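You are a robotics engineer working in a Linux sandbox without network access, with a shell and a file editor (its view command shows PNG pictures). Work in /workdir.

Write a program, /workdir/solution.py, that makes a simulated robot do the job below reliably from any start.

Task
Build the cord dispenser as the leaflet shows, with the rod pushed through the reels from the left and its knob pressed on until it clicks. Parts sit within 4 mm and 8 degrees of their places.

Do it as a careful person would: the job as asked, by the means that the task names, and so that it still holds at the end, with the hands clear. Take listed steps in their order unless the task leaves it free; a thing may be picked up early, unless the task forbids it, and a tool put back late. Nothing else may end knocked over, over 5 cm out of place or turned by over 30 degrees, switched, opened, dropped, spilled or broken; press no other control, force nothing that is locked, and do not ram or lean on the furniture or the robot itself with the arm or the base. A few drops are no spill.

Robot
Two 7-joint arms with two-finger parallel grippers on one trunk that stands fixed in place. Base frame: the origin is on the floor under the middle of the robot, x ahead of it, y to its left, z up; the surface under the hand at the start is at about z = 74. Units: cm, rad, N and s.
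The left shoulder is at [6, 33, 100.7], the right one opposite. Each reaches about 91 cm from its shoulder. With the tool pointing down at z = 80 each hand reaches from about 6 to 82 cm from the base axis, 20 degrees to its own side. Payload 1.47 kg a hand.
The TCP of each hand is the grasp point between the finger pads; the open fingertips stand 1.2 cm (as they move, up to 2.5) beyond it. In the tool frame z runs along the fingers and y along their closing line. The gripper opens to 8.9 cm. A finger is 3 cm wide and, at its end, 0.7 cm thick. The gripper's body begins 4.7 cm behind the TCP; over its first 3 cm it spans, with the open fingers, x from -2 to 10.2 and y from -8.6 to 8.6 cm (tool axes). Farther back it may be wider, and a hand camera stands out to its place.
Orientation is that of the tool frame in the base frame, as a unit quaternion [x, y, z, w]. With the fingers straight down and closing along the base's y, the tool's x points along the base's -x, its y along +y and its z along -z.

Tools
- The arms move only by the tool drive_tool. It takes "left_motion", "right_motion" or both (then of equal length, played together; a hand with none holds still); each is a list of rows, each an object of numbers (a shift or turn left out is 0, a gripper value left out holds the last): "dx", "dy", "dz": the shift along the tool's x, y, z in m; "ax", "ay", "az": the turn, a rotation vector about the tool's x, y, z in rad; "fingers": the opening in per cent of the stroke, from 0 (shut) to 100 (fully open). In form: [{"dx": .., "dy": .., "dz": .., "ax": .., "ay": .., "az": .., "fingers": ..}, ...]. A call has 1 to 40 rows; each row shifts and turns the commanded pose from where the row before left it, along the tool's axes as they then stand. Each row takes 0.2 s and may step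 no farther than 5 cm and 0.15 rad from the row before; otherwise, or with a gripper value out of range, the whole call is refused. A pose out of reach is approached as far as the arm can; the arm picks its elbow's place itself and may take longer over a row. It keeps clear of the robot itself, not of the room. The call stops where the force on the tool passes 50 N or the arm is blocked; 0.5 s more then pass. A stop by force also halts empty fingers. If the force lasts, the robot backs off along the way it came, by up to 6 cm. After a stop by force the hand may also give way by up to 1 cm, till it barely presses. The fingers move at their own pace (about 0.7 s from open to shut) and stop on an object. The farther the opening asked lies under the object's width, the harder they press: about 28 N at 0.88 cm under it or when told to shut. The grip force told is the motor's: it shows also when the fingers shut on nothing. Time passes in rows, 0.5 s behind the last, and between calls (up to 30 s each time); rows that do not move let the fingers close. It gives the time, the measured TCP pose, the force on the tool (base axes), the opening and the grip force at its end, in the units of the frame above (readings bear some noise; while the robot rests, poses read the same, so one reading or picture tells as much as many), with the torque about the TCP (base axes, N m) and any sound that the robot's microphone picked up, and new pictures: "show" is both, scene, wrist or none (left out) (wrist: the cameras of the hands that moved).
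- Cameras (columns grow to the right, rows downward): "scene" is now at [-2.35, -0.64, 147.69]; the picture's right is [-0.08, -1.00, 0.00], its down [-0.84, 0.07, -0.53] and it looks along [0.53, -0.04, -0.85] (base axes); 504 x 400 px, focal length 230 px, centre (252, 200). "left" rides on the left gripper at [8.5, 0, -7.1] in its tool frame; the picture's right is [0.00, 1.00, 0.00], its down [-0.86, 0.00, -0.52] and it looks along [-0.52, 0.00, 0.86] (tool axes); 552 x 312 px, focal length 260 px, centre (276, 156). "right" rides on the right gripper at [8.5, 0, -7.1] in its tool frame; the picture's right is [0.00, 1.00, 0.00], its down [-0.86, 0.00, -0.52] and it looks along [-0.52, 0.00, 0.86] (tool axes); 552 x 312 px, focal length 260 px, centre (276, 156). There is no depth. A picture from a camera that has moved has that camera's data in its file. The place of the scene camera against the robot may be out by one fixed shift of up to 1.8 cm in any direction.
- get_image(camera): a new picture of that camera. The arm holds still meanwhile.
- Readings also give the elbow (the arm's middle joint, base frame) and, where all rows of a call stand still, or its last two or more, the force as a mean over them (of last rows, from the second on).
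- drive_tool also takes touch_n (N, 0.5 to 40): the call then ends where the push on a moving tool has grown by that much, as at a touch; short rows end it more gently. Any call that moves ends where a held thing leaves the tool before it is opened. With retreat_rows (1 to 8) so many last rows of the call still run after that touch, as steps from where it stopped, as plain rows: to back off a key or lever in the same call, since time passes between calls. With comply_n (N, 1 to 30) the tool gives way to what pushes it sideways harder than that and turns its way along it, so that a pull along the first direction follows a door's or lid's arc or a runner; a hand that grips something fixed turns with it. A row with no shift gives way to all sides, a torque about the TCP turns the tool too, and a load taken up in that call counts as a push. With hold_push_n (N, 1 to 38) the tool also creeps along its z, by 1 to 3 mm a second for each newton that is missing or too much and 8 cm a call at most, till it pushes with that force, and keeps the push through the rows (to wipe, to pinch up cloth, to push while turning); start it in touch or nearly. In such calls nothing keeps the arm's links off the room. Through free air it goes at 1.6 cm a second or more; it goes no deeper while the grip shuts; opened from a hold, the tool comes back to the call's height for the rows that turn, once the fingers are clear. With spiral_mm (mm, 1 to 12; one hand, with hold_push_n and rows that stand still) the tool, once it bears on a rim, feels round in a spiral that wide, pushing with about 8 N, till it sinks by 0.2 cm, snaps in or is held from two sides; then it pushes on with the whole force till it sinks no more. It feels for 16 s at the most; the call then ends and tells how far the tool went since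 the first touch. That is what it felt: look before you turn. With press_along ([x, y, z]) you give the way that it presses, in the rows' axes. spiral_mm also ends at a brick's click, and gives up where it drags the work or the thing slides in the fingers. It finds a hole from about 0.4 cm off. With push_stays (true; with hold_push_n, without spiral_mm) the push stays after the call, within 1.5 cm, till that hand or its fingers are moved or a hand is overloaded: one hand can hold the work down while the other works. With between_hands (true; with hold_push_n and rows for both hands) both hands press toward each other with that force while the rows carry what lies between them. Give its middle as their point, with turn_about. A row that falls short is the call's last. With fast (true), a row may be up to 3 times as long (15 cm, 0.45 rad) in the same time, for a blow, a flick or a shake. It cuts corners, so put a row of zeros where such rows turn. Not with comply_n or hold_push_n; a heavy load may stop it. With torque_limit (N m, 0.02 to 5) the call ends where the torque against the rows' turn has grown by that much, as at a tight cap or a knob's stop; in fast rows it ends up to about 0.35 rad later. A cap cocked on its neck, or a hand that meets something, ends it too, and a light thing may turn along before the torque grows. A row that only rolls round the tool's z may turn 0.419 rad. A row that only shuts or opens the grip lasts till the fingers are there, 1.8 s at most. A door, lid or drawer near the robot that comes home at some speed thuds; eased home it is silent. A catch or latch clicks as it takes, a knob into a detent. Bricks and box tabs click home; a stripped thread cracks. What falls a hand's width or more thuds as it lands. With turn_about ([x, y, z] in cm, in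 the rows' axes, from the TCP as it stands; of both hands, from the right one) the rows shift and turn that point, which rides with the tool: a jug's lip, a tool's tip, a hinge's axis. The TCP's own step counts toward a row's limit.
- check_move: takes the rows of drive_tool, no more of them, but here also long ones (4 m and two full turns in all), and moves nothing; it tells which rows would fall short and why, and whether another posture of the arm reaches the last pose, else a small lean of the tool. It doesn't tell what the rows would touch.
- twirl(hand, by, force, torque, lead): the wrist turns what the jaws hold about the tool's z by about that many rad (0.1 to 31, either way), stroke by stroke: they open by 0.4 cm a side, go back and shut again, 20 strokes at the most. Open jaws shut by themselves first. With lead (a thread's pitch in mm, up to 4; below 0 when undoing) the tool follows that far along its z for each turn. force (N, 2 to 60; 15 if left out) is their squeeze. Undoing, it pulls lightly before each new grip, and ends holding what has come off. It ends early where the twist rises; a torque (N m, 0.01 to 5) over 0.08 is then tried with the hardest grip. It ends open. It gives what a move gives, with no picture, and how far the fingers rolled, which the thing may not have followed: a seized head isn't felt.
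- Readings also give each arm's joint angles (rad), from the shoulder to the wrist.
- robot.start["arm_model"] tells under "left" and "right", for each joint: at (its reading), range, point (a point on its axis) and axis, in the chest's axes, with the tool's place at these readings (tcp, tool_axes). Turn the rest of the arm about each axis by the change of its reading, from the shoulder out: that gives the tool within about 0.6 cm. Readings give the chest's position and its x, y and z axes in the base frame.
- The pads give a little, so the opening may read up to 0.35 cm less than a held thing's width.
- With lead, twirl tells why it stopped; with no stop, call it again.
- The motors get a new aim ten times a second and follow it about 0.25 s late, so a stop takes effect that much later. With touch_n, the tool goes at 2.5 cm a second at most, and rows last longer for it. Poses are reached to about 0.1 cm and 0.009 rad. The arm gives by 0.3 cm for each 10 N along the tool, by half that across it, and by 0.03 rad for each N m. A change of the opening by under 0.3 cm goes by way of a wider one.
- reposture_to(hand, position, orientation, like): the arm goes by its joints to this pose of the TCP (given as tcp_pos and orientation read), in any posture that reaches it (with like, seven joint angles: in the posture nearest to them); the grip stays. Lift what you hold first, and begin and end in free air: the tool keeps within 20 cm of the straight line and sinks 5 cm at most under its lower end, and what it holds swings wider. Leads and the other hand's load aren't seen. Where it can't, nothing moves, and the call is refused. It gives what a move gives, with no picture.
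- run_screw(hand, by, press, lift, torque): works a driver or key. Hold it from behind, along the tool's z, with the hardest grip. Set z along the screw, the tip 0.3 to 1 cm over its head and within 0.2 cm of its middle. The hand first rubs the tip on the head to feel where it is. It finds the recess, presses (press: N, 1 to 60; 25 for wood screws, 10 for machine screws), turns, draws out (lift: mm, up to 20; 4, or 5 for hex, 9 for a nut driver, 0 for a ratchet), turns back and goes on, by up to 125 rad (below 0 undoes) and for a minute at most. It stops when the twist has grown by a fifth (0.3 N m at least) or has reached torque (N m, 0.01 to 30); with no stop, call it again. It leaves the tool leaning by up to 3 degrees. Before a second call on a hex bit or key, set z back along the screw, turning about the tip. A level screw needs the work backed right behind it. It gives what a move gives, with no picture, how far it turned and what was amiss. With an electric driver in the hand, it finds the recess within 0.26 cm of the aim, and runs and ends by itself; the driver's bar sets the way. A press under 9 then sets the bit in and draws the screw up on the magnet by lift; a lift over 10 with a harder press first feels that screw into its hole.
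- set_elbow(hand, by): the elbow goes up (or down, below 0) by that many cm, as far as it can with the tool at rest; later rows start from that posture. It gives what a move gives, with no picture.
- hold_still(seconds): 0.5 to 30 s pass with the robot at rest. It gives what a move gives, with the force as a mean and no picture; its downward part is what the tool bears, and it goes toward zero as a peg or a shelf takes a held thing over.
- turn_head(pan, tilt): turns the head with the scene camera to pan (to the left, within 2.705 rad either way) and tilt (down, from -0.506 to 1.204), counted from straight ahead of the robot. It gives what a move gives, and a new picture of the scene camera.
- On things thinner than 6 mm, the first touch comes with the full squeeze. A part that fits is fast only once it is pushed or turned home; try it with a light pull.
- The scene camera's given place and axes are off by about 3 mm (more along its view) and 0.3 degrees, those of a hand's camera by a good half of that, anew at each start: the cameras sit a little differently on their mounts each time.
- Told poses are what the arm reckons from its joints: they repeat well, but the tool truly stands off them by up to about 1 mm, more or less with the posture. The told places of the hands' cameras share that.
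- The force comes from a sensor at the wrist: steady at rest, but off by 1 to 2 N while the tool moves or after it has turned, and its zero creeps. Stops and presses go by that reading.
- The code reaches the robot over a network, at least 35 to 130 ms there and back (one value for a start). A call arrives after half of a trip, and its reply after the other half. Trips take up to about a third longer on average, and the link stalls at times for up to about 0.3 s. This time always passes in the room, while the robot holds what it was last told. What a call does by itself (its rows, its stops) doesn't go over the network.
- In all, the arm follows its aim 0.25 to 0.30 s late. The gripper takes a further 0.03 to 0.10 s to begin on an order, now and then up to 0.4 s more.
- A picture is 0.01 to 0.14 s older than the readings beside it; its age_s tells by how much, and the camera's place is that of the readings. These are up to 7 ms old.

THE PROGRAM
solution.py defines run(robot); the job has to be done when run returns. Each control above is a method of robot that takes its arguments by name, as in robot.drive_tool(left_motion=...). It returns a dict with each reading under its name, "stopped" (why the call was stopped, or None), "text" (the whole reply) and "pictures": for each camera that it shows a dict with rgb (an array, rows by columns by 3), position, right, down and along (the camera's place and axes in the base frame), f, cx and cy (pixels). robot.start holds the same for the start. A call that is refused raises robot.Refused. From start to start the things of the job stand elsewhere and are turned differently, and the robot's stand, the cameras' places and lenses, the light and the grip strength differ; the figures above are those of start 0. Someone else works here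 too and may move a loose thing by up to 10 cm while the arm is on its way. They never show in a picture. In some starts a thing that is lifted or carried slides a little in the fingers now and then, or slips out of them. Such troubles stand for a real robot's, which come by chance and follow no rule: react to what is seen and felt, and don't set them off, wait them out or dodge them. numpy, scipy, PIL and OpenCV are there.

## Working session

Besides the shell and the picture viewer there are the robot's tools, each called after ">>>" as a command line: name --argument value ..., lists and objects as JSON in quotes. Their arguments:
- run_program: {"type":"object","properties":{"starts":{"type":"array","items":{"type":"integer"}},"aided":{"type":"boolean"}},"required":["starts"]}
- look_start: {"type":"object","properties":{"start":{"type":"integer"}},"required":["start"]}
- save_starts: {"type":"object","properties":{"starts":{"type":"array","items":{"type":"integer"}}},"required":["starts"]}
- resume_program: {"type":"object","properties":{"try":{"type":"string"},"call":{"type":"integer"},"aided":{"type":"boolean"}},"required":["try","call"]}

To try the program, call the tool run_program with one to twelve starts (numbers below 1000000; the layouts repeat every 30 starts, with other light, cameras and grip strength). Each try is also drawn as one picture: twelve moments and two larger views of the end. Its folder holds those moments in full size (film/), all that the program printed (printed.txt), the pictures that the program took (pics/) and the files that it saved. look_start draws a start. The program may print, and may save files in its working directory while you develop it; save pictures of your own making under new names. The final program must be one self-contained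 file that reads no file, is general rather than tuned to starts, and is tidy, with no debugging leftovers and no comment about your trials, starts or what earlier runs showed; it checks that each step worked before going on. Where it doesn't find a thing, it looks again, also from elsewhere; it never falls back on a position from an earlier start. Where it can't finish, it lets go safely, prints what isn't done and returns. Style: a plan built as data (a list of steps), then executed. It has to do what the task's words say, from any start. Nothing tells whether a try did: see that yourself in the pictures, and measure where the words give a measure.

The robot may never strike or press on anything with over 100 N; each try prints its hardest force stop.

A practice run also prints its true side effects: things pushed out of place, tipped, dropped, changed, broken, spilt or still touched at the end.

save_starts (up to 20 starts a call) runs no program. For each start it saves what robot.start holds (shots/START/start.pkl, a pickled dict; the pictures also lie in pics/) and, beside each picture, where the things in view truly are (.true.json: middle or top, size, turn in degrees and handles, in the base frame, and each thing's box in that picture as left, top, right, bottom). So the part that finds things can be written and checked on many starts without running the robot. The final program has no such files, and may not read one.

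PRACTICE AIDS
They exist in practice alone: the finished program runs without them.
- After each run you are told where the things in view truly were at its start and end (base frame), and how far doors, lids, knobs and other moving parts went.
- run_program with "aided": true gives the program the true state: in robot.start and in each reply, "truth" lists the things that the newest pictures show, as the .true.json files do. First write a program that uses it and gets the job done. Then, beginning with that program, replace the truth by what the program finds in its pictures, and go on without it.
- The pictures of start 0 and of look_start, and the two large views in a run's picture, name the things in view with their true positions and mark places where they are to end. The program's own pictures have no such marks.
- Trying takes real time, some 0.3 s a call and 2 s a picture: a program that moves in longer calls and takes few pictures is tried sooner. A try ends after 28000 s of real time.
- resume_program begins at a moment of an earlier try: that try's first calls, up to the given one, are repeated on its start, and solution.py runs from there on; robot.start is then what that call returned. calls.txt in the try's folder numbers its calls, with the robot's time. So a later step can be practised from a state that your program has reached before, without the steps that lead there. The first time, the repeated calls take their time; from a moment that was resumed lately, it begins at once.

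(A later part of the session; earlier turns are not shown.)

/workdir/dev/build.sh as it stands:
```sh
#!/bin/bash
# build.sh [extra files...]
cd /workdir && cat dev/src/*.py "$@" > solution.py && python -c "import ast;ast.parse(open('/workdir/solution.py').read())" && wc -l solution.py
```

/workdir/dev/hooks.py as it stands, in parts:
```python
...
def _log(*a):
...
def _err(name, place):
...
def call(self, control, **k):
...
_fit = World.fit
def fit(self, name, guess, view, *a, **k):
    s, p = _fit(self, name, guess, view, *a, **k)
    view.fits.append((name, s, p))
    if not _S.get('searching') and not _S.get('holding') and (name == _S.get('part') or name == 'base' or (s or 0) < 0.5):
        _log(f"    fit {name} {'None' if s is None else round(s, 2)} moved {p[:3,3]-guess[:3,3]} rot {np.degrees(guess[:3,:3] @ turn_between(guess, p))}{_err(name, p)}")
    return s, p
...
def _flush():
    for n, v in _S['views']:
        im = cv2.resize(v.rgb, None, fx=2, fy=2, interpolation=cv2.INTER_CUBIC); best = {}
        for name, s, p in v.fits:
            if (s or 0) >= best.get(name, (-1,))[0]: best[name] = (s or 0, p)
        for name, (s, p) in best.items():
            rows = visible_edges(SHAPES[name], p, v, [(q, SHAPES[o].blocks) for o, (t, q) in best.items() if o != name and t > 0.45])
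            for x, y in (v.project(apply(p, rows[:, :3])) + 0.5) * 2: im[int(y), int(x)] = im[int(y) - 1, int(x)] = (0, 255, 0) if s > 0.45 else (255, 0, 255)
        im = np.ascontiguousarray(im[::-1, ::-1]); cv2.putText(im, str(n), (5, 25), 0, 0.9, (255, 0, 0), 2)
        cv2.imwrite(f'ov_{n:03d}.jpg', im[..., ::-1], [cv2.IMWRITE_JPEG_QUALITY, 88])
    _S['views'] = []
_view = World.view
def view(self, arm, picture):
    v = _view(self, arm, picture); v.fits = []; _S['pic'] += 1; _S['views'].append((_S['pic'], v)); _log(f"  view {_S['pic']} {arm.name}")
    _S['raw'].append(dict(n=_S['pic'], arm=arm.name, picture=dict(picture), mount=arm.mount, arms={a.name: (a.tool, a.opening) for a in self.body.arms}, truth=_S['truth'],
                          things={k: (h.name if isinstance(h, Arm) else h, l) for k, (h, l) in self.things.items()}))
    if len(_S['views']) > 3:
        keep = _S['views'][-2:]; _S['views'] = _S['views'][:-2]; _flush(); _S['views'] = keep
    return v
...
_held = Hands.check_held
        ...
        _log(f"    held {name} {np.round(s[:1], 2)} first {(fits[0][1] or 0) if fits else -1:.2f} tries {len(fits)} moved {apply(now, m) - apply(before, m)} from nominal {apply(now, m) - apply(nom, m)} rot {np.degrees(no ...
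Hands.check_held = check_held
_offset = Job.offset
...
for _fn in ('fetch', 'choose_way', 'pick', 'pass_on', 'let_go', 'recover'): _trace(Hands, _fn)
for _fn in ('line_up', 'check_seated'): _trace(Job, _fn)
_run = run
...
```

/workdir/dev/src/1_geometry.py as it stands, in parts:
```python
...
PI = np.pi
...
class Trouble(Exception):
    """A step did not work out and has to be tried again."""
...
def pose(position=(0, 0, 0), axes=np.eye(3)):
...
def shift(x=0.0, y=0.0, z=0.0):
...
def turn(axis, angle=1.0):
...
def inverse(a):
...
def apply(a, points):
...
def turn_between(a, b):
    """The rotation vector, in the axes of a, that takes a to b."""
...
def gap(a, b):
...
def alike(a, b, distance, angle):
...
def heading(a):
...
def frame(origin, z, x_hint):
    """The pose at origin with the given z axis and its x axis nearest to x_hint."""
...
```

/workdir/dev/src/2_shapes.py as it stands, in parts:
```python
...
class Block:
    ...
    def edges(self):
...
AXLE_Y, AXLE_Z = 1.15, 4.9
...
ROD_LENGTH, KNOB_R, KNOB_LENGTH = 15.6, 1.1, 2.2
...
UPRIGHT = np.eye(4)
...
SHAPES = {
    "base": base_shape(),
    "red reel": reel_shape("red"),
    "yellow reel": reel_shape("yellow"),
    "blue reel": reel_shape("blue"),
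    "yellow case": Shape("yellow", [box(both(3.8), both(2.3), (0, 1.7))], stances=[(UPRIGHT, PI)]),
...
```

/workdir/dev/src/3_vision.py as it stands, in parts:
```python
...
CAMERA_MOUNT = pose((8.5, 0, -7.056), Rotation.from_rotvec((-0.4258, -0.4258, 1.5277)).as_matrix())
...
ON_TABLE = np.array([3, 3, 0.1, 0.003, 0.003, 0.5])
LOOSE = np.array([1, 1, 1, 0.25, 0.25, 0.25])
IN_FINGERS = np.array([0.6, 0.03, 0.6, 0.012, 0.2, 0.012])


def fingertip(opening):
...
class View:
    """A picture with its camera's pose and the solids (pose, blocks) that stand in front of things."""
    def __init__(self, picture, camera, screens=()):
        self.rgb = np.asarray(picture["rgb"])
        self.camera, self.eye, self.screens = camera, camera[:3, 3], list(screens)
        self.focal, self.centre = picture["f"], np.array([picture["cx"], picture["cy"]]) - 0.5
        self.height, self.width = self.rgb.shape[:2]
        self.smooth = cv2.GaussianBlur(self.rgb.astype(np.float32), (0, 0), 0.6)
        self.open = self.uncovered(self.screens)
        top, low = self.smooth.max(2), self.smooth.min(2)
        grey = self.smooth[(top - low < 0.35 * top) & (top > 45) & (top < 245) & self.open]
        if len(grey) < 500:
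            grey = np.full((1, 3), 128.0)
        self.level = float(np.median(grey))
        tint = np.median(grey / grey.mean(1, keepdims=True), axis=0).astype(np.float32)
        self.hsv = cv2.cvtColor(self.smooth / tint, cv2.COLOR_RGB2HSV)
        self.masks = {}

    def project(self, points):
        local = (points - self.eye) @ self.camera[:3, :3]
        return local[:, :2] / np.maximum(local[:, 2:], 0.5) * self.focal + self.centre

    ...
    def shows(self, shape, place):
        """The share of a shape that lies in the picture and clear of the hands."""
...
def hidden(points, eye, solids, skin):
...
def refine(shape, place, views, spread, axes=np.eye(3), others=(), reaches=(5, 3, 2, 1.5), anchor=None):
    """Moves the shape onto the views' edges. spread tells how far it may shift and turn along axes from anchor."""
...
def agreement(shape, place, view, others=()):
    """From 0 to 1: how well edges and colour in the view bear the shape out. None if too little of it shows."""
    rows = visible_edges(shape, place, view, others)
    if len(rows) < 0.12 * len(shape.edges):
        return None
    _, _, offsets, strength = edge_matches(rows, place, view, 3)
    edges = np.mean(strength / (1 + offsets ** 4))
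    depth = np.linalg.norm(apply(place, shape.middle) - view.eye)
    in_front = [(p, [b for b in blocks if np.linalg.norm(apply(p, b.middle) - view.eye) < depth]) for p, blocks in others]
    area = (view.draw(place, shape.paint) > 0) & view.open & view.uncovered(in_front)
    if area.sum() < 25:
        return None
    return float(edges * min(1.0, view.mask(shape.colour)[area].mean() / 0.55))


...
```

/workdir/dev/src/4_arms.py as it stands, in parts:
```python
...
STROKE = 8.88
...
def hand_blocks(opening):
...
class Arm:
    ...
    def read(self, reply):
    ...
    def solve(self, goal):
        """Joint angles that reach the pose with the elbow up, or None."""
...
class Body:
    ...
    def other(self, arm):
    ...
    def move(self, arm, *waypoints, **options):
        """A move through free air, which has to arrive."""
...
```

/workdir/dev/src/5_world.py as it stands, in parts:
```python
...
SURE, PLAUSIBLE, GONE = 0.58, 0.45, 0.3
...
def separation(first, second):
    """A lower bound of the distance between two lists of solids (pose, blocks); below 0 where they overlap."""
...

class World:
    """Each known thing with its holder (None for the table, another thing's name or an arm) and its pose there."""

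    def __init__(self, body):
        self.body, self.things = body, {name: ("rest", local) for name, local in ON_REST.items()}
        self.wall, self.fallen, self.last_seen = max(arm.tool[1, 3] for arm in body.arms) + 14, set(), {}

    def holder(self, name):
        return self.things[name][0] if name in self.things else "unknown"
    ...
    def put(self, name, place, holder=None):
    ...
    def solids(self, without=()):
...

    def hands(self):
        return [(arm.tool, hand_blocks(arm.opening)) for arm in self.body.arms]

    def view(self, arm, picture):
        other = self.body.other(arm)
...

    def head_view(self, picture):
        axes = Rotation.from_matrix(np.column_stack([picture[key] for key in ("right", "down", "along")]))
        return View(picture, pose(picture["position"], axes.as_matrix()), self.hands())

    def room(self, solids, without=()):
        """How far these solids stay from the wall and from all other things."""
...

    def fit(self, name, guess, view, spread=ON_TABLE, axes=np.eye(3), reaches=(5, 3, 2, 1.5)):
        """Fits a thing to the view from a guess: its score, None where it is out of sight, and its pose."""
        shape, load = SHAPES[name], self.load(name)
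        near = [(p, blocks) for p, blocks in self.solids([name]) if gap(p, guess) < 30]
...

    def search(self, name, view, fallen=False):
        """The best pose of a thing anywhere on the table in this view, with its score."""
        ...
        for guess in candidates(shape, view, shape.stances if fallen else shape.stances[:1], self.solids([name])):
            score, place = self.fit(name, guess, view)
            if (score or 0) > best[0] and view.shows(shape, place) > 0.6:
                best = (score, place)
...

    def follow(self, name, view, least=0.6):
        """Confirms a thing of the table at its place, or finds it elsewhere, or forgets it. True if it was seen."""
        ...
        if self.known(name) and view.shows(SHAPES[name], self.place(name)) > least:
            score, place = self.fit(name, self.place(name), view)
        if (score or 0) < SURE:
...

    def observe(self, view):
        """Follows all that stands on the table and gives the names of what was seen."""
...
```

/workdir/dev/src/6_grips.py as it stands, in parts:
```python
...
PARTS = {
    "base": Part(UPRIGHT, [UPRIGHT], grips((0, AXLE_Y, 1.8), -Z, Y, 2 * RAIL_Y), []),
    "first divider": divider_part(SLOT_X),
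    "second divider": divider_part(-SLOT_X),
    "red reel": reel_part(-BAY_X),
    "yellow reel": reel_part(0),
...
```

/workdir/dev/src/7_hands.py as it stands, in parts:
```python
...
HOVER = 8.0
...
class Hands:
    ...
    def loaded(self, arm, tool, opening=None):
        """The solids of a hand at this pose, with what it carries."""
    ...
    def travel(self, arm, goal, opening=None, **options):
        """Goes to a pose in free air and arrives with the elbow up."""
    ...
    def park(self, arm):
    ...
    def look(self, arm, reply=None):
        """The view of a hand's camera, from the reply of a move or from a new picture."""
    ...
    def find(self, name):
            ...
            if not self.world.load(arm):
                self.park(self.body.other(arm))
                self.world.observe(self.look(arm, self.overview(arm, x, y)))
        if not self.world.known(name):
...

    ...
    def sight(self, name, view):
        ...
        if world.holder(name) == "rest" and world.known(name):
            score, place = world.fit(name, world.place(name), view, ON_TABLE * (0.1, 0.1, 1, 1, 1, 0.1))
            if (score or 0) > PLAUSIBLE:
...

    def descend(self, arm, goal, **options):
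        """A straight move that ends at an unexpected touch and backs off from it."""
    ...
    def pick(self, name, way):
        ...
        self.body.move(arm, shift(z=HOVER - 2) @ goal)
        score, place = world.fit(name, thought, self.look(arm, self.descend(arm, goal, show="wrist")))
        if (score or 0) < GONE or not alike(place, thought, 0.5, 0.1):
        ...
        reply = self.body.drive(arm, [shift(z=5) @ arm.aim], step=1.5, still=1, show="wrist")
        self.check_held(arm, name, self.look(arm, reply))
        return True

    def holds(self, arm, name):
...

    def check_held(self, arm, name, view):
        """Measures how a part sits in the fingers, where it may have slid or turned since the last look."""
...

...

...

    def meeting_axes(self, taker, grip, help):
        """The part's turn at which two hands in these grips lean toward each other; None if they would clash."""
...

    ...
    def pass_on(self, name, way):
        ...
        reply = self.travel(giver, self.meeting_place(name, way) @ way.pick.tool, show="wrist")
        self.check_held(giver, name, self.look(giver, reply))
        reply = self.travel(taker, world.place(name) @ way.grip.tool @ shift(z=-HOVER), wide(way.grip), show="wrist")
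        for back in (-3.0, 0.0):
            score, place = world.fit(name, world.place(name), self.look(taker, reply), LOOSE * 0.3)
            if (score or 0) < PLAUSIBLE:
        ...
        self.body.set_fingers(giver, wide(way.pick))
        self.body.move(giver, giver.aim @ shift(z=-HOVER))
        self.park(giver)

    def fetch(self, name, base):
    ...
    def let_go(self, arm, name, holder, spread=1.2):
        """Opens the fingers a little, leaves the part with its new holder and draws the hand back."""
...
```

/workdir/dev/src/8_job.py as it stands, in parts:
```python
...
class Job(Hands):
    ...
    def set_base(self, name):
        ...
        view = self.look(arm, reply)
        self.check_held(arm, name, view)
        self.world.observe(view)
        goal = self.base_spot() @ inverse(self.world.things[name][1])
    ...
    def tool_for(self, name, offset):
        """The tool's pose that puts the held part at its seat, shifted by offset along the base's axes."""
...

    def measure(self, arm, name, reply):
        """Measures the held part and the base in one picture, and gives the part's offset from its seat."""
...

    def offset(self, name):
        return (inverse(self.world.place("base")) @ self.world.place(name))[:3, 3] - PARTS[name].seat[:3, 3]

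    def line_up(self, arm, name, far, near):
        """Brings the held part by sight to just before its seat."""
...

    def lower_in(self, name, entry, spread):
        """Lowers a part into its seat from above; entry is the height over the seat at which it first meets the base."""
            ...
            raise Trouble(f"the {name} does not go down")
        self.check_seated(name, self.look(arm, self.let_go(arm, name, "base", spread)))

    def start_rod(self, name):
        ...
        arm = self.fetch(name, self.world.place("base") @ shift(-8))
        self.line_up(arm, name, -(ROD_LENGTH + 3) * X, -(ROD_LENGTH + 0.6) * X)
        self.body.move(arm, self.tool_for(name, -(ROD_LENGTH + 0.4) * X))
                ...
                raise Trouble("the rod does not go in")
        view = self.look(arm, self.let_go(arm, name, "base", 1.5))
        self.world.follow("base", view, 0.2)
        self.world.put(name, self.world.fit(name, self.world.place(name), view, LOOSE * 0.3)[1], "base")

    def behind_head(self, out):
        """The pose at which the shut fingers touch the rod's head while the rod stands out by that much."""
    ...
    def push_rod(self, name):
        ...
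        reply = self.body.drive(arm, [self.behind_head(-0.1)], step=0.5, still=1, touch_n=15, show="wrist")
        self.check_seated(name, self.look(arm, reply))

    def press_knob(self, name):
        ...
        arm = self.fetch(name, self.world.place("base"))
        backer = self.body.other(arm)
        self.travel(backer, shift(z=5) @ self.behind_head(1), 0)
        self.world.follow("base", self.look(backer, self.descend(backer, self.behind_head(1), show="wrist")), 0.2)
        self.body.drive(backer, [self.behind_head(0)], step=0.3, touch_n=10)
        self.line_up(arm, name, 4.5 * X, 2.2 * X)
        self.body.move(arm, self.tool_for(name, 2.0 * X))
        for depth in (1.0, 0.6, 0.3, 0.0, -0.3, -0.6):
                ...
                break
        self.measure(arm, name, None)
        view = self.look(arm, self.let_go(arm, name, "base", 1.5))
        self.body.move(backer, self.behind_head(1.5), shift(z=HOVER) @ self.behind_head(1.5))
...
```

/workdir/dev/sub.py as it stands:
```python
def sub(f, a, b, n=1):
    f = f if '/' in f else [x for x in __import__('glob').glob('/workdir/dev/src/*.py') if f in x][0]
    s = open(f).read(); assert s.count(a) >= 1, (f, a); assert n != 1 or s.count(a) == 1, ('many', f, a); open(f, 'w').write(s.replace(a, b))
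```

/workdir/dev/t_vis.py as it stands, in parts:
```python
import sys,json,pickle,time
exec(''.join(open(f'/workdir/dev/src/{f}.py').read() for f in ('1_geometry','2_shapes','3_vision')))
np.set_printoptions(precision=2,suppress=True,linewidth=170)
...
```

View /tmp/m.jpg

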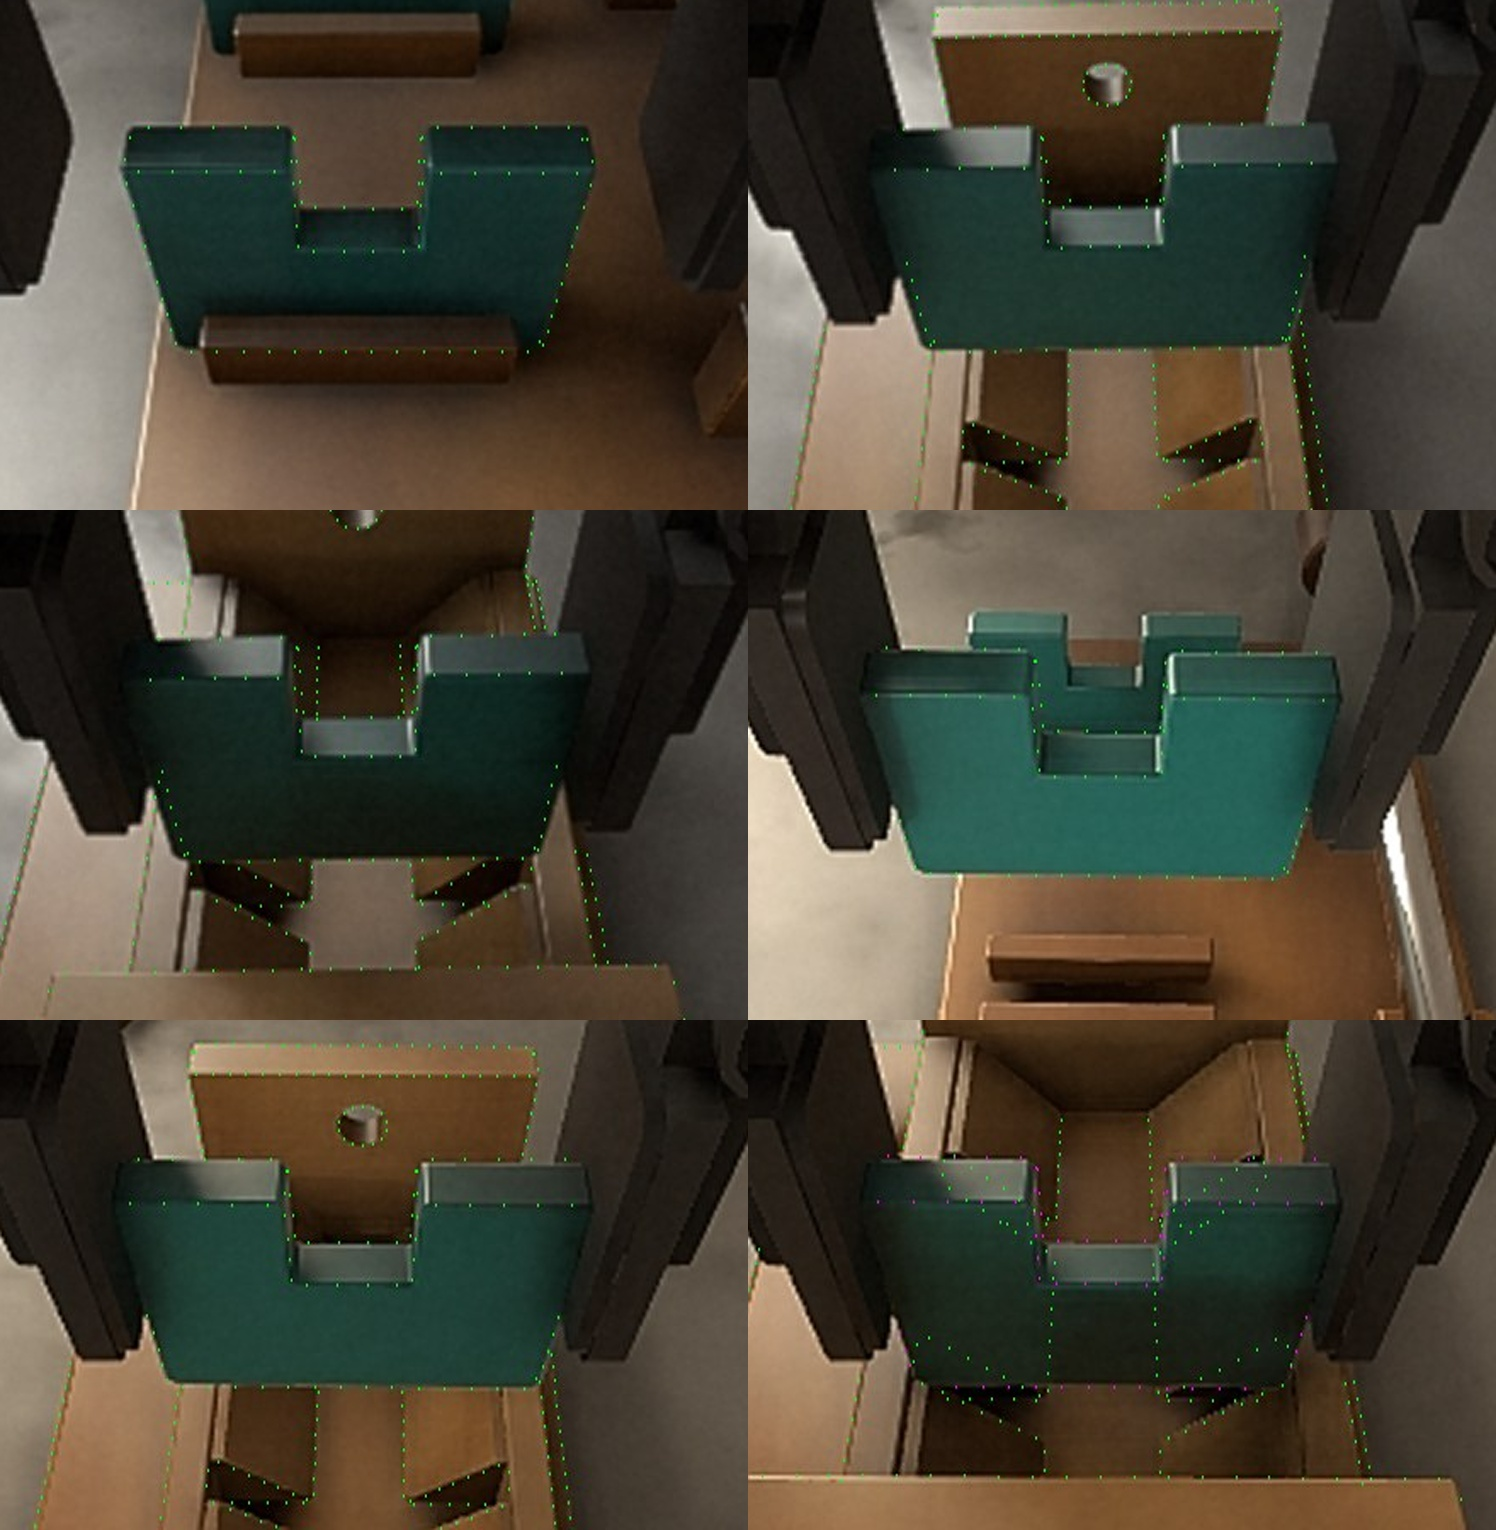

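```bash
cd /workdir
python - <<'E'
exec(open('dev/sub.py').read())
# vision: in-front test by rays
sub('3_vision', """    depth = np.linalg.norm(apply(place, shape.middle) - view.eye)
    in_front = [(p, [b for b in blocks if np.linalg.norm(apply(p, b.middle) - view.eye) < depth]) for p, blocks in others]
""", """    probes = apply(place, np.vstack([shape.middle, 0.8 * shape.edges[::4, :3] + 0.2 * shape.middle]))
    in_front = [(p, [b for b in blocks if hidden(probes, view.eye, [(p, [b])], 0.05).any()]) for p, blocks in others]
""")
sub('3_vision', """        self.camera, self.eye, self.screens = camera, camera[:3, 3], list(screens)
""", """        self.camera, self.screens = camera, list(screens)
""")
sub('3_vision', """    def project(self, points):""", """    @property
    def eye(self):
        return self.camera[:3, 3]

    def project(self, points):""")
sub('5_world', """    def head_view(self, picture):
        axes = Rotation.from_matrix(np.column_stack([picture[key] for key in ("right", "down", "along")]))
        return View(picture, pose(picture["position"], axes.as_matrix()), self.hands())

""", "")
sub('5_world', """    def hands(self):
        return [(arm.tool, hand_blocks(arm.opening)) for arm in self.body.arms]

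""", "")
s = open('dev/src/5_world.py').read()
a, b = s.index('    def fit(self'), s.index('    def search(self')
s = s[:a] + '''    def fit(self, name, guess, views, spread=ON_TABLE, axes=np.eye(3), reaches=(5, 3, 2, 1.5)):
        """Fits a thing to the views from a guess: its score, None where it is out of sight, and its pose."""
        shape, load = SHAPES[name], self.load(name)
        near = [(p, blocks) for p, blocks in self.solids([name]) if gap(p, guess) < 30]
        carried = [(guess @ local, SHAPES[part].blocks) for part, local in load.items()]
        place = refine(shape, guess, views, spread, axes, near + carried, reaches)
        group = [(shape, place)] + [(SHAPES[part], place @ local) for part, local in load.items()]
        own, *others = [mean_of(agreement(s, p, view, near + [(q, t.blocks) for t, q in group if q is not p])
                                for view in views) for s, p in group]
        support = mean_of(others)
        return (own if own is None or support is None else 0.6 * own + 0.4 * support), place

''' + s[b:]
s = s.replace("self.fit(name, guess, view)", "self.fit(name, guess, [view])").replace("self.fit(name, self.place(name), view)", "self.fit(name, self.place(name), [view])")
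s = s.replace('''class World:''', '''def mean_of(scores):
    scores = [score for score in scores if score is not None]
    return float(np.mean(scores)) if scores else None


class World:''')
open('dev/src/5_world.py', 'w').write(s)

s = open('dev/src/7_hands.py').read()
s = s.replace("world.fit(name, world.place(name), view, ON_TABLE", "world.fit(name, world.place(name), [view], ON_TABLE")
s = s.replace("""world.fit(name, thought, self.look(arm, self.descend(arm, goal, show="wrist")))""", """world.fit(name, thought, [self.look(arm, self.descend(arm, goal, show="wrist"))])""")
s = s.replace("world.fit(name, world.place(name), self.look(taker, reply), LOOSE * 0.3)", "world.fit(name, world.place(name), [self.look(taker, reply)], LOOSE * 0.3)")
s = s.replace("self.check_held(arm, name, self.look(arm, reply))", "self.check_held(arm, name, [self.look(arm, reply)])")
s = s.replace("self.check_held(giver, name, self.look(giver, reply))", "self.check_held(giver, name, [self.look(giver, reply)])")
a, b = s.index('    def check_held(self'), s.index('    def meeting_axes(self')
s = s[:a] + '''    def check_held(self, arm, name, views):
        """Measures how a part sits in the fingers. One view shows whether it has slid, two show where it is."""
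        world, before, middle = self.world, self.world.place(name), SHAPES[name].middle
        if not self.holds(arm, name):
            raise Trouble(f"the {name} has slipped out")
        gripped, local = inverse(self.grip[name].tool), world.things[name][1]
        pitch = turn_between(UPRIGHT, local @ inverse(gripped))[1]
        centre = apply(local, middle)

        def tried(x, z, swing, spread=IN_FINGERS):
            axes = turn(Y, pitch + swing) @ gripped
            at = centre + (x, 0, z)
            at[1] = apply(gripped, middle)[1]
            guess = arm.tool @ pose(at - apply(axes, middle)) @ axes
            score, place = world.fit(name, guess, views, spread, arm.tool[:3, :3], (3, 2, 1.5))
            change = np.linalg.norm(apply(place, middle) - apply(before, middle))
            return (score or 0) - 0.04 * change - 0.1 * np.linalg.norm(turn_between(before, place)), place

        score, place = tried(0, 0, 0, IN_FINGERS if len(views) > 1 else AT_REST)
        if score < SURE or not alike(place, before, 0.15, 0.025):
            starts = itertools.product((-0.8, -0.4, 0, 0.4, 0.8), (-0.8, -0.4, 0, 0.4, 0.8, 1.3), (-0.15, 0, 0.15))
            score, place = max((tried(*start) for start in starts), key=lambda item: item[0])
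        elif len(views) == 1:
            return
        if score < GONE:
            raise Trouble(f"the {name} is not seen in the fingers")
        world.put(name, place, arm)

''' + s[b:]
s = s.replace("""        self.park(self.body.other(arm))
        world.put(name, world.place(name) @ way.likeness""", """        if gap(self.body.other(arm).tool, world.place(name)) < 28:
            self.park(self.body.other(arm))
        world.put(name, world.place(name) @ way.likeness""")
s = s.replace("""        self.body.move(giver, giver.aim @ shift(z=-HOVER))
        self.park(giver)
""", """        self.body.move(giver, giver.aim @ shift(z=-HOVER))
""")
open('dev/src/7_hands.py', 'w').write(s)
sub('3_vision', "IN_FINGERS = np.array([0.6, 0.03, 0.6, 0.012, 0.2, 0.012])\n", "IN_FINGERS = np.array([0.6, 0.03, 0.6, 0.012, 0.2, 0.012])\nAT_REST = np.array([0.03, 0.03, 0.03, 0.012, 0.012, 0.012])\n")

s = open('dev/src/8_job.py').read()
s = s.replace("self.check_held(arm, name, view)\n        self.world.observe(view)", "self.check_held(arm, name, [view])\n        self.world.observe(view)")
a, b = s.index('    def measure(self'), s.index('    def offset(self')
s = s[:a] + '''    def watch(self, arm, target, slant, working):
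        """Has a hand's camera look at a point of the base from the hand's own side, turned by slant to front or back.

        working lists the solids of the other hand at its work.
        """
        base = self.world.place("base")
        for (distance, height), swing in itertools.product(((22, 0.7), (25, 0.6), (27, 0.8), (30, 0.9)), (slant, -slant)):
            out = apply(turn(Z, heading(base) + arm.side * (PI / 2 + swing) + PI / 2) @ turn(Y, -height), X)
            tool = frame(apply(base, target) + distance * out, -out, np.cross(out, Z)) @ inverse(arm.mount)
            hand = [(tool, hand_blocks(STROKE))]
            if separation(hand, working) > 3 and self.world.room(hand) > 2 and arm.solve(tool) is not None:
                if not alike(arm.tool, tool, 3, 0.15):
                    self.travel(arm, tool, STROKE)
                return
        self.park(arm)

    def base_views(self, arm, view):
        """Measures the base in this hand's view, and adds the other hand's view, set right by the base that it shows."""
        world = self.world
        if not world.follow("base", view, 0.2):
            raise Trouble("the base is not where it was")
        second = self.look(self.body.other(arm))
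        score, base = world.fit("base", world.place("base"), [second])
        second.camera = world.place("base") @ inverse(base) @ second.camera
        return [view, second] if (score or 0) > PLAUSIBLE else [view]

    def measure(self, arm, name, reply):
        """Measures the held part against the base, and gives its offset from its seat."""
        view = self.look(arm, reply)
        self.check_held(arm, name, [view])
        self.check_held(arm, name, self.base_views(arm, view))
        return self.offset(name)

''' + s[b:]
a, b = s.index('    def line_up(self'), s.index('    def lower_in(self')
s = s[:a] + '''    def line_up(self, arm, name, far, near, slant=0.3):
        """Brings the held part by sight to just before its seat."""
        for _ in range(3):
            before = self.world.place("base")
            working = [solid for offset in (far, near, 0 * near) for solid in self.loaded(arm, self.tool_for(name, offset))]
            self.watch(self.body.other(arm), PARTS[name].seat[:3, 3] + PARTS[name].focus, slant, working)
            self.measure(arm, name, self.travel(arm, self.tool_for(name, far), show="wrist"))
            if alike(self.world.place("base"), before, 1.0, 0.1):
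                break
        for _ in range(3):
            self.measure(arm, name, self.descend(arm, self.tool_for(name, near), show="wrist"))
            if alike(arm.tool, self.tool_for(name, near), 0.12, 0.015):
                break

    def check_seated(self, arm, name, reply):
        """Confirms that a part sits at its place in the base."""
        world = self.world
        views = self.base_views(arm, self.look(arm, reply))
        score, place = world.fit(name, world.place("base") @ PARTS[name].seat, views, LOOSE * 0.3)
        world.put(name, place, "base")
        if (score or 0) < PLAUSIBLE or np.linalg.norm(self.offset(name)) > 0.4:
            raise Trouble(f"the {name} is not seen in its place")

''' + s[b:]
s = s.replace("""self.check_seated(name, self.look(arm, self.let_go(arm, name, "base", spread)))""", """self.check_seated(arm, name, self.let_go(arm, name, "base", spread))""")
s = s.replace("-(ROD_LENGTH + 0.6) * X)", "-(ROD_LENGTH + 0.6) * X, 0.7)")
s = s.replace("""        view = self.look(arm, self.let_go(arm, name, "base", 1.5))
        self.world.follow("base", view, 0.2)
        self.world.put(name, self.world.fit(name, self.world.place(name), view, LOOSE * 0.3)[1], "base")
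""", """        views = self.base_views(arm, self.look(arm, self.let_go(arm, name, "base", 1.5)))
        self.world.put(name, self.world.fit(name, self.world.place(name), views, LOOSE * 0.3)[1], "base")
""")
s = s.replace("self.check_seated(name, self.look(arm, reply))", "self.check_seated(arm, name, reply)")
s = s.replace("""        backer = self.body.other(arm)
        self.travel(backer""", """        backer = self.body.other(arm)
        self.line_up(arm, name, 4.5 * X, 2.6 * X, 0.7)
        self.travel(backer""")
s = s.replace("""        self.line_up(arm, name, 4.5 * X, 2.2 * X)
""", """        self.measure(arm, name, None)
""")
s = s.replace("""        view = self.look(arm, self.let_go(arm, name, "base", 1.5))
        self.body.move(backer, self.behind_head(1.5), shift(z=HOVER) @ self.behind_head(1.5))
        self.check_seated(name, view)
""", """        self.let_go(arm, name, "base", 1.5)
        self.body.move(backer, self.behind_head(1.5), shift(z=HOVER) @ self.behind_head(1.5))
        self.check_seated(arm, name, None)
""")
s = s.replace("PARTS[name].seat[:3, 3] + PARTS[name].focus", "(0.6 * PARTS[name].seat[0, 3], AXLE_Y, 5.5)")
open('dev/src/8_job.py', 'w').write(s)

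# hooks
s = open('dev/hooks.py').read()
s = s.replace("def fit(self, name, guess, view, *a, **k):\n    s, p = _fit(self, name, guess, view, *a, **k)\n    view.fits.append((name, s, p))", "def fit(self, name, guess, views, *a, **k):\n    s, p = _fit(self, name, guess, views, *a, **k)\n    if _S.get('holding'): _S['hf'].append((s, p))\n    else:\n        for view in views: view.fits.append((name, s, p, view.camera))")
a, b = s.index('def check_held('), s.index('Hands.check_held = check_held')
s = s[:a] + '''def check_held(self, arm, name, views):
    before = self.world.things[name][1]; _S['holding'] = True; _S['hf'] = fits = []
    try: _held(self, arm, name, views)
    finally:
        _S['holding'] = False; now = self.world.things[name][1]; place = self.world.place(name); m = SHAPES[name].middle
        s = [f[0] or 0 for f in fits if alike(f[1], place, 1e-6, 1e-6)] or [f[0] or 0 for f in fits[:1]]
        for view in views: view.fits = [f for f in view.fits if f[0] != name] + [(name, (s or [0])[0], place, view.camera)]
        nom = inverse(self.grip[name].tool)
        _log(f"    held{len(views)} {name} {np.round(s[:1], 2)} first {(fits[0][0] or 0) if fits else -1:.2f} n{len(fits)} moved {apply(now, m) - apply(before, m)} nominal+ {apply(now, m) - apply(nom, m)} rot {np.degrees(nom[:3,:3] @ turn_between(nom, now))}{_err(name, place)}")
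''' + s[b:]
s = s.replace("        for name, s, p in v.fits:\n            if (s or 0) >= best.get(name, (-1,))[0]: best[name] = (s or 0, p)", "        for name, s, p, cam in v.fits:\n            if (s or 0) >= best.get(name, (-1,))[0]: best[name] = (s or 0, v.camera @ inverse(cam) @ p)")
s = s.replace("im[int(y), int(x)] = im[int(y) - 1, int(x)] =", "im[int(y) - 1:int(y) + 1, int(x) - 1:int(x) + 1] =")
s = s.replace("('line_up', 'check_seated')", "('line_up', 'check_seated', 'watch')")
open('dev/hooks.py', 'w').write(s)
E
python - <<'E'
exec(''.join(open(f).read() for f in sorted(__import__('glob').glob('/workdir/dev/src/*.py'))))
np.set_printoptions(precision=2,suppress=True)
for side in (1,-1):
    out = apply(turn(Z, -PI/2 + side * (PI / 2 + 0.3) + PI / 2) @ turn(Y, -0.7), X); print(side, out)
    print(frame(22*out, -out, np.cross(out, Z)) @ inverse(CAMERA_MOUNT))
E
dev/build.sh dev/hooks.py
```

```text
1 [-0.23  0.73  0.64]
[[-0.28  0.96  0.1  -1.93]
 [ 0.9   0.29 -0.31  6.22]
 [-0.32  0.   -0.95 10.22]
 [ 0.    0.    0.    1.  ]]
-1 [-0.23 -0.73  0.64]
[[-0.28 -0.96  0.09 -1.92]
 [-0.9   0.3   0.31 -6.22]
 [-0.32  0.   -0.95 10.22]
 [ 0.    0.    0.    1.  ]]
1494 solution.py
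```

>>> run_program --starts '[1,2]' --aided true

```text
start 1: the program crashed; ended at 65 s after 30 calls; force stops 0; side effects: divider is still touched; picture: runs/013_start1/film.png
truly, at the start (base frame, cm): dispenser base middle [52.8, 0.4, 77.1], turned -48.0 degrees; divider middle [44.9, 29.1, 76.6], turned -129.0 degrees; divider middle [40.5, 23.6, 76.6], turned -129.0 degrees; red cord reel middle [37.9, -18.6, 75.5], turned 32.0 degrees; yellow cord reel middle [62.8, -17.0, 75.5], turned -77.0 degrees; blue cord reel middle [53.4, -18.5, 75.5], turned 63.0 degrees; reel rod middle [48.1, 23.5, 76.7], turned -39.0 degrees; cord comb middle [32.7, -1.7, 75.5], turned -79.0 degrees; rod knob middle [63.6, -24.4, 75.1], turned 42.0 degrees; parts rest middle [44.5, 24.9, 75.4], turned -129.0 degrees; yellow sample case middle [50.0, -42.5, 74.8], turned -6.0 degrees
truly, at the end (base frame, cm): dispenser base middle [52.7, 0.6, 77.1], turned -90.0 degrees; divider middle [44.9, 29.1, 76.6], turned -129.0 degrees; divider middle [53.9, -1.7, 83.1], turned -90.0 degrees; red cord reel middle [37.9, -18.6, 75.5], turned 32.0 degrees; yellow cord reel middle [62.8, -17.0, 75.5], turned -77.0 degrees; blue cord reel middle [53.4, -18.5, 75.5], turned 63.0 degrees; reel rod middle [48.1, 23.5, 76.7], turned -39.0 degrees; cord comb middle [32.7, -1.7, 75.5], turned -79.0 degrees; rod knob middle [63.6, -24.4, 75.1], turned 42.0 degrees; leaflet middle [83.6, 2.5, 87.3], turned -85.0 degrees; yellow sample case middle [50.0, -42.5, 74.8], turned -6.0 degrees; parts rest middle [44.5, 24.9, 75.4], turned -129.0 degrees; brown mailer left inner wall middle [48.7, -53.6, 74.1], turned to 0.0 degrees (shut 90.0, open 0.0); brown mailer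 left wall top middle [48.7, -57.0, 74.1], turned to 0.0 degrees (shut 90.0, open 0.0); brown mailer left front ear middle [40.3, -61.6, 74.1], turned to -0.0 degrees (shut 90.0, open 0.0); brown mailer left outer wall middle [48.7, -60.5, 74.1], turned to -0.0 degrees (shut 90.0, open 0.0)
truly, parts that move: brown mailer left inner wall turns from 90 (shut) to 0 (open) degrees: 0 at the start, 0 to 0 on the way, 0 at the end; brown mailer left wall top turns from 90 (shut) to 0 (open) degrees: 0 at the start, 0 to 0 on the way, 0 at the end; brown mailer left front ear turns from 90 (shut) to 0 (open) degrees: -0 at the start, -0 to -0 on the way, -0 at the end; brown mailer left outer wall turns from 90 (shut) to 0 (open) degrees: -0 at the start, -0 to -0 on the way, -0 at the end
calls 29 views 13 real 54 cpu 4
Traceback (most recent call last):
  File "solution.py", line 1491, in run
    try: _run(robot)
         ~~~~^^^^^^^
  File "solution.py", line 1387, in run
    step.action(job, *step.arguments)
    ~~~~~~~~~~~^^^^^^^^^^^^^^^^^^^^^^
  File "solution.py", line 1306, in lower_in
    self.line_up(arm, name, (entry + 3.5) * Z, (entry + 0.5) * Z)
    ~~~~~~~~~~~~^^^^^^^^^^^^^^^^^^^^^^^^^^^^^^^^^^^^^^^^^^^^^^^^^
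  File "solution.py", line 1481, in g
    try: r = f(self, *a, **k)
             ~^^^^^^^^^^^^^^^
  File "solution.py", line 1286, in line_up
    self.measure(arm, name, self.travel(arm, self.tool_for(name, far), show="wrist"))
    ~~~~~~~~~~~~^^^^^^^^^^^^^^^^^^^^^^^^^^^^^^^^^^^^^^^^^^^^^^^^^^^^^^^^^^^^^^^^^^^^^
  File "solution.py", line 1274, in measure
    self.check_held(arm, name, self.base_views(arm, view))
                               ~~~~~~~~~~~~~~~^^^^^^^^^^^
  File "solution.py", line 1265, in base_views
    second = self.look(self.body.other(arm))
  File "solution.py", line 945, in look
    reply = reply or self.body.call("get_image", camera=arm.name)
                     ~~~~~~~~~~~~~~^^^^^^^^^^^^^^^^^^^^^^^^^^^^^^
  File "solution.py", line 1412, in call
    t0 = time.time(); r = _call(self, control, **k); _S['n'] += 1
                          ~~~~~^^^^^^^^^^^^^^^^^^^^
  File "solution.py", line 666, in call
    arm.read(reply)
    ~~~~~~~~^^^^^^^
  File "solution.py", line 592, in read
    self.tool = pose(reply[self.name + "_tcp_pos"], Rotation.from_quat(reply[self.name + "_orientation"]).as_matrix())
                     ~~~~~^^^^^^^^^^^^^^^^^^^^^^^^
KeyError: 'left_tcp_pos'

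start 2: the program crashed; ended at 71 s after 29 calls; force stops 0; side effects: divider is still touched; picture: runs/013_start2/film.png
truly, at the start (base frame, cm): dispenser base middle [57.0, 4.6, 77.1], turned 25.0 degrees; divider middle [45.2, 28.8, 76.6], turned -117.0 degrees; divider middle [42.0, 22.5, 76.6], turned -117.0 degrees; red cord reel middle [44.3, -25.6, 75.5], turned -117.0 degrees; yellow cord reel middle [68.6, -18.3, 75.5], turned -126.0 degrees; blue cord reel middle [46.4, -8.9, 75.5], turned 81.0 degrees; reel rod middle [49.4, 23.9, 76.7], turned -27.0 degrees; cord comb middle [59.6, -14.9, 75.5], turned -70.0 degrees; rod knob middle [61.9, -33.4, 75.1], turned -180.0 degrees; parts rest middle [45.6, 24.6, 75.4], turned -117.0 degrees; yellow sample case middle [55.0, -37.5, 74.8], turned -6.0 degrees; brown mailer left inner wall middle [53.7, -48.6, 74.1], turned to 0.0 degrees (shut 90.0, open 0.0)
truly, at the end (base frame, cm): dispenser base middle [57.0, 4.6, 77.1], turned -90.0 degrees; divider middle [45.2, 28.8, 76.6], turned -117.0 degrees; divider middle [58.1, 2.4, 83.0], turned -90.0 degrees; red cord reel middle [44.3, -25.6, 75.5], turned -117.0 degrees; yellow cord reel middle [68.6, -18.3, 75.5], turned -126.0 degrees; blue cord reel middle [46.4, -8.9, 75.5], turned 81.0 degrees; reel rod middle [49.4, 23.9, 76.7], turned -27.0 degrees; cord comb middle [59.6, -14.9, 75.5], turned -70.0 degrees; rod knob middle [61.9, -33.4, 75.1], turned -180.0 degrees; parts rest middle [45.6, 24.6, 75.4], turned -117.0 degrees; leaflet middle [87.6, 6.8, 87.3], turned -97.0 degrees; yellow sample case middle [55.0, -37.5, 74.8], turned -6.0 degrees; brown mailer left front ear middle [45.3, -56.6, 74.1], turned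 to -0.0 degrees (shut 90.0, open 0.0); brown mailer left outer wall middle [53.7, -55.5, 74.1], turned to -0.0 degrees (shut 90.0, open 0.0); green sample case middle [67.0, -44.5, 74.8], turned 5.0 degrees
truly, parts that move: brown mailer left inner wall turns from 90 (shut) to 0 (open) degrees: 0 at the start, 0 to 0 on the way, 0 at the end; brown mailer left wall top turns from 90 (shut) to 0 (open) degrees: 0 at the start, 0 to 0 on the way, 0 at the end; brown mailer left outer wall turns from 90 (shut) to 0 (open) degrees: -0 at the start, -0 to -0 on the way, -0 at the end; brown mailer left front ear turns from 90 (shut) to 0 (open) degrees: -0 at the start, -0 to -0 on the way, -0 at the end
calls 28 views 13 real 59 cpu 5
Traceback (most recent call last):
  File "solution.py", line 1491, in run
    try: _run(robot)
         ~~~~^^^^^^^
  File "solution.py", line 1387, in run
    step.action(job, *step.arguments)
    ~~~~~~~~~~~^^^^^^^^^^^^^^^^^^^^^^
  File "solution.py", line 1306, in lower_in
    self.line_up(arm, name, (entry + 3.5) * Z, (entry + 0.5) * Z)
    ~~~~~~~~~~~~^^^^^^^^^^^^^^^^^^^^^^^^^^^^^^^^^^^^^^^^^^^^^^^^^
  File "solution.py", line 1481, in g
    try: r = f(self, *a, **k)
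             ~^^^^^^^^^^^^^^^
  File "solution.py", line 1286, in line_up
    self.measure(arm, name, self.travel(arm, self.tool_for(name, far), show="wrist"))
    ~~~~~~~~~~~~^^^^^^^^^^^^^^^^^^^^^^^^^^^^^^^^^^^^^^^^^^^^^^^^^^^^^^^^^^^^^^^^^^^^^
  File "solution.py", line 1274, in measure
    self.check_held(arm, name, self.base_views(arm, view))
                               ~~~~~~~~~~~~~~~^^^^^^^^^^^
  File "solution.py", line 1265, in base_views
    second = self.look(self.body.other(arm))
  File "solution.py", line 945, in look
    reply = reply or self.body.call("get_image", camera=arm.name)
                     ~~~~~~~~~~~~~~^^^^^^^^^^^^^^^^^^^^^^^^^^^^^^
  File "solution.py", line 1412, in call
    t0 = time.time(); r = _call(self, control, **k); _S['n'] += 1
                          ~~~~~^^^^^^^^^^^^^^^^^^^^
  File "solution.py", line 666, in call
    arm.read(reply)
    ~~~~~~~~^^^^^^^
  File "solution.py", line 592, in read
    self.tool = pose(reply[self.name + "_tcp_pos"], Rotation.from_quat(reply[self.name + "_orientation"]).as_matrix())
                     ~~~~~^^^^^^^^^^^^^^^^^^^^^^^^
KeyError: 'left_tcp_pos'
```

```bash
cd /workdir && python - <<'E'
exec(open('dev/sub.py').read())
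sub('7_hands', """reply = reply or self.body.call("get_image", camera=arm.name)""", """reply = reply or self.body.robot.get_image(camera=arm.name)""")
sub('dev/hooks.py', "    v = _view(self, arm, picture); v.fits", "    v = _view(self, arm, picture); v.fits")
E
dev/build.sh dev/hooks.py
```

```text
1494 solution.py
```

>>> run_program --starts '[1,2]' --aided true

```text
start 1: the program ran to its end; ended at 116 s after 56 calls; force stops 0; side effects: divider is still touched; picture: runs/014_start1/film.png
truly, at the start (base frame, cm): dispenser base middle [52.8, 0.4, 77.1], turned -48.0 degrees; divider middle [44.9, 29.1, 76.6], turned -129.0 degrees; divider middle [40.5, 23.6, 76.6], turned -129.0 degrees; red cord reel middle [37.9, -18.6, 75.5], turned 32.0 degrees; yellow cord reel middle [62.8, -17.0, 75.5], turned -77.0 degrees; blue cord reel middle [53.4, -18.5, 75.5], turned 63.0 degrees; reel rod middle [48.1, 23.5, 76.7], turned -39.0 degrees; cord comb middle [32.7, -1.7, 75.5], turned -79.0 degrees; rod knob middle [63.6, -24.4, 75.1], turned 42.0 degrees; parts rest middle [44.5, 24.9, 75.4], turned -129.0 degrees; yellow sample case middle [50.0, -42.5, 74.8], turned -6.0 degrees
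truly, at the end (base frame, cm): dispenser base middle [52.7, 0.6, 77.1], turned -90.0 degrees; divider middle [44.9, 29.1, 76.6], turned -129.0 degrees; divider middle [53.9, -1.8, 79.2], turned -90.0 degrees; red cord reel middle [37.9, -18.6, 75.5], turned 32.0 degrees; yellow cord reel middle [62.8, -17.0, 75.5], turned -77.0 degrees; blue cord reel middle [53.4, -18.5, 75.5], turned 63.0 degrees; reel rod middle [48.1, 23.5, 76.7], turned -39.0 degrees; cord comb middle [32.7, -1.7, 75.5], turned -79.0 degrees; rod knob middle [63.6, -24.4, 75.1], turned 42.0 degrees; parts rest middle [44.5, 24.9, 75.4], turned -129.0 degrees; leaflet middle [83.6, 2.5, 87.3], turned -85.0 degrees; yellow sample case middle [50.0, -42.5, 74.8], turned -6.0 degrees; brown mailer left inner wall middle [48.7, -53.6, 74.1], turned to 0.0 degrees (shut 90.0, open 0.0); brown mailer left wall top middle [48.7, -57.0, 74.1], turned to 0.0 degrees (shut 90.0, open 0.0); brown mailer left front ear middle [40.3, -61.6, 74.1], turned to -0.0 degrees (shut 90.0, open 0.0); brown mailer left outer wall middle [48.7, -60.5, 74.1], turned to -0.0 degrees (shut 90.0, open 0.0)
truly, parts that move: brown mailer left inner wall turns from 90 (shut) to 0 (open) degrees: 0 at the start, 0 to 0 on the way, 0 at the end; brown mailer left wall top turns from 90 (shut) to 0 (open) degrees: 0 at the start, 0 to 0 on the way, 0 at the end; brown mailer left front ear turns from 90 (shut) to 0 (open) degrees: -0 at the start, -0 to -0 on the way, -0 at the end; brown mailer left outer wall turns from 90 (shut) to 0 (open) degrees: -0 at the start, -0 to -0 on the way, -0 at the end
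first divider in its slot: the first divider is not seen in the fingers
first divider in its slot: the first divider is not seen in the fingers
first divider in its slot: the first divider is not seen in the fingers
first divider in its slot: the first divider is not seen in the fingers
Not done: first divider in its slot
calls 47 views 34 real 126 cpu 28

start 2: the program ran to its end; ended at 121 s after 66 calls; force stops 0; side effects: divider is still touched; picture: runs/014_start2/film.png
truly, at the start (base frame, cm): dispenser base middle [57.0, 4.6, 77.1], turned 25.0 degrees; divider middle [45.2, 28.8, 76.6], turned -117.0 degrees; divider middle [42.0, 22.5, 76.6], turned -117.0 degrees; red cord reel middle [44.3, -25.6, 75.5], turned -117.0 degrees; yellow cord reel middle [68.6, -18.3, 75.5], turned -126.0 degrees; blue cord reel middle [46.4, -8.9, 75.5], turned 81.0 degrees; reel rod middle [49.4, 23.9, 76.7], turned -27.0 degrees; cord comb middle [59.6, -14.9, 75.5], turned -70.0 degrees; rod knob middle [61.9, -33.4, 75.1], turned -180.0 degrees; parts rest middle [45.6, 24.6, 75.4], turned -117.0 degrees; yellow sample case middle [55.0, -37.5, 74.8], turned -6.0 degrees; brown mailer left inner wall middle [53.7, -48.6, 74.1], turned to 0.0 degrees (shut 90.0, open 0.0)
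truly, at the end (base frame, cm): dispenser base middle [57.0, 4.5, 77.1], turned -90.0 degrees; divider middle [45.2, 28.8, 76.6], turned -117.0 degrees; divider middle [58.2, 2.2, 79.1], turned -91.0 degrees; red cord reel middle [44.3, -25.6, 75.5], turned -117.0 degrees; yellow cord reel middle [68.6, -18.3, 75.5], turned -126.0 degrees; blue cord reel middle [46.4, -8.9, 75.5], turned 81.0 degrees; reel rod middle [49.4, 23.9, 76.7], turned -27.0 degrees; cord comb middle [59.6, -14.9, 75.5], turned -70.0 degrees; rod knob middle [61.9, -33.4, 75.1], turned -180.0 degrees; parts rest middle [45.6, 24.6, 75.4], turned -117.0 degrees; leaflet middle [87.6, 6.8, 87.3], turned -97.0 degrees; yellow sample case middle [55.0, -37.5, 74.8], turned -6.0 degrees; brown mailer left front ear middle [45.3, -56.6, 74.1], turned to -0.0 degrees (shut 90.0, open 0.0); brown mailer left outer wall middle [53.7, -55.5, 74.1], turned to -0.0 degrees (shut 90.0, open 0.0); green sample case middle [67.0, -44.5, 74.8], turned 5.0 degrees
truly, parts that move: brown mailer left inner wall turns from 90 (shut) to 0 (open) degrees: 0 at the start, 0 to 0 on the way, 0 at the end; brown mailer left wall top turns from 90 (shut) to 0 (open) degrees: 0 at the start, 0 to 0 on the way, 0 at the end; brown mailer left outer wall turns from 90 (shut) to 0 (open) degrees: -0 at the start, -0 to -0 on the way, -0 at the end; brown mailer left front ear turns from 90 (shut) to 0 (open) degrees: -0 at the start, -0 to -0 on the way, -0 at the end
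first divider in its slot: the first divider does not go down
first divider in its slot: the first divider does not go down
first divider in its slot: the first divider does not go down
first divider in its slot: the first divider does not go down
Not done: first divider in its slot
calls 50 views 44 real 128 cpu 22
```

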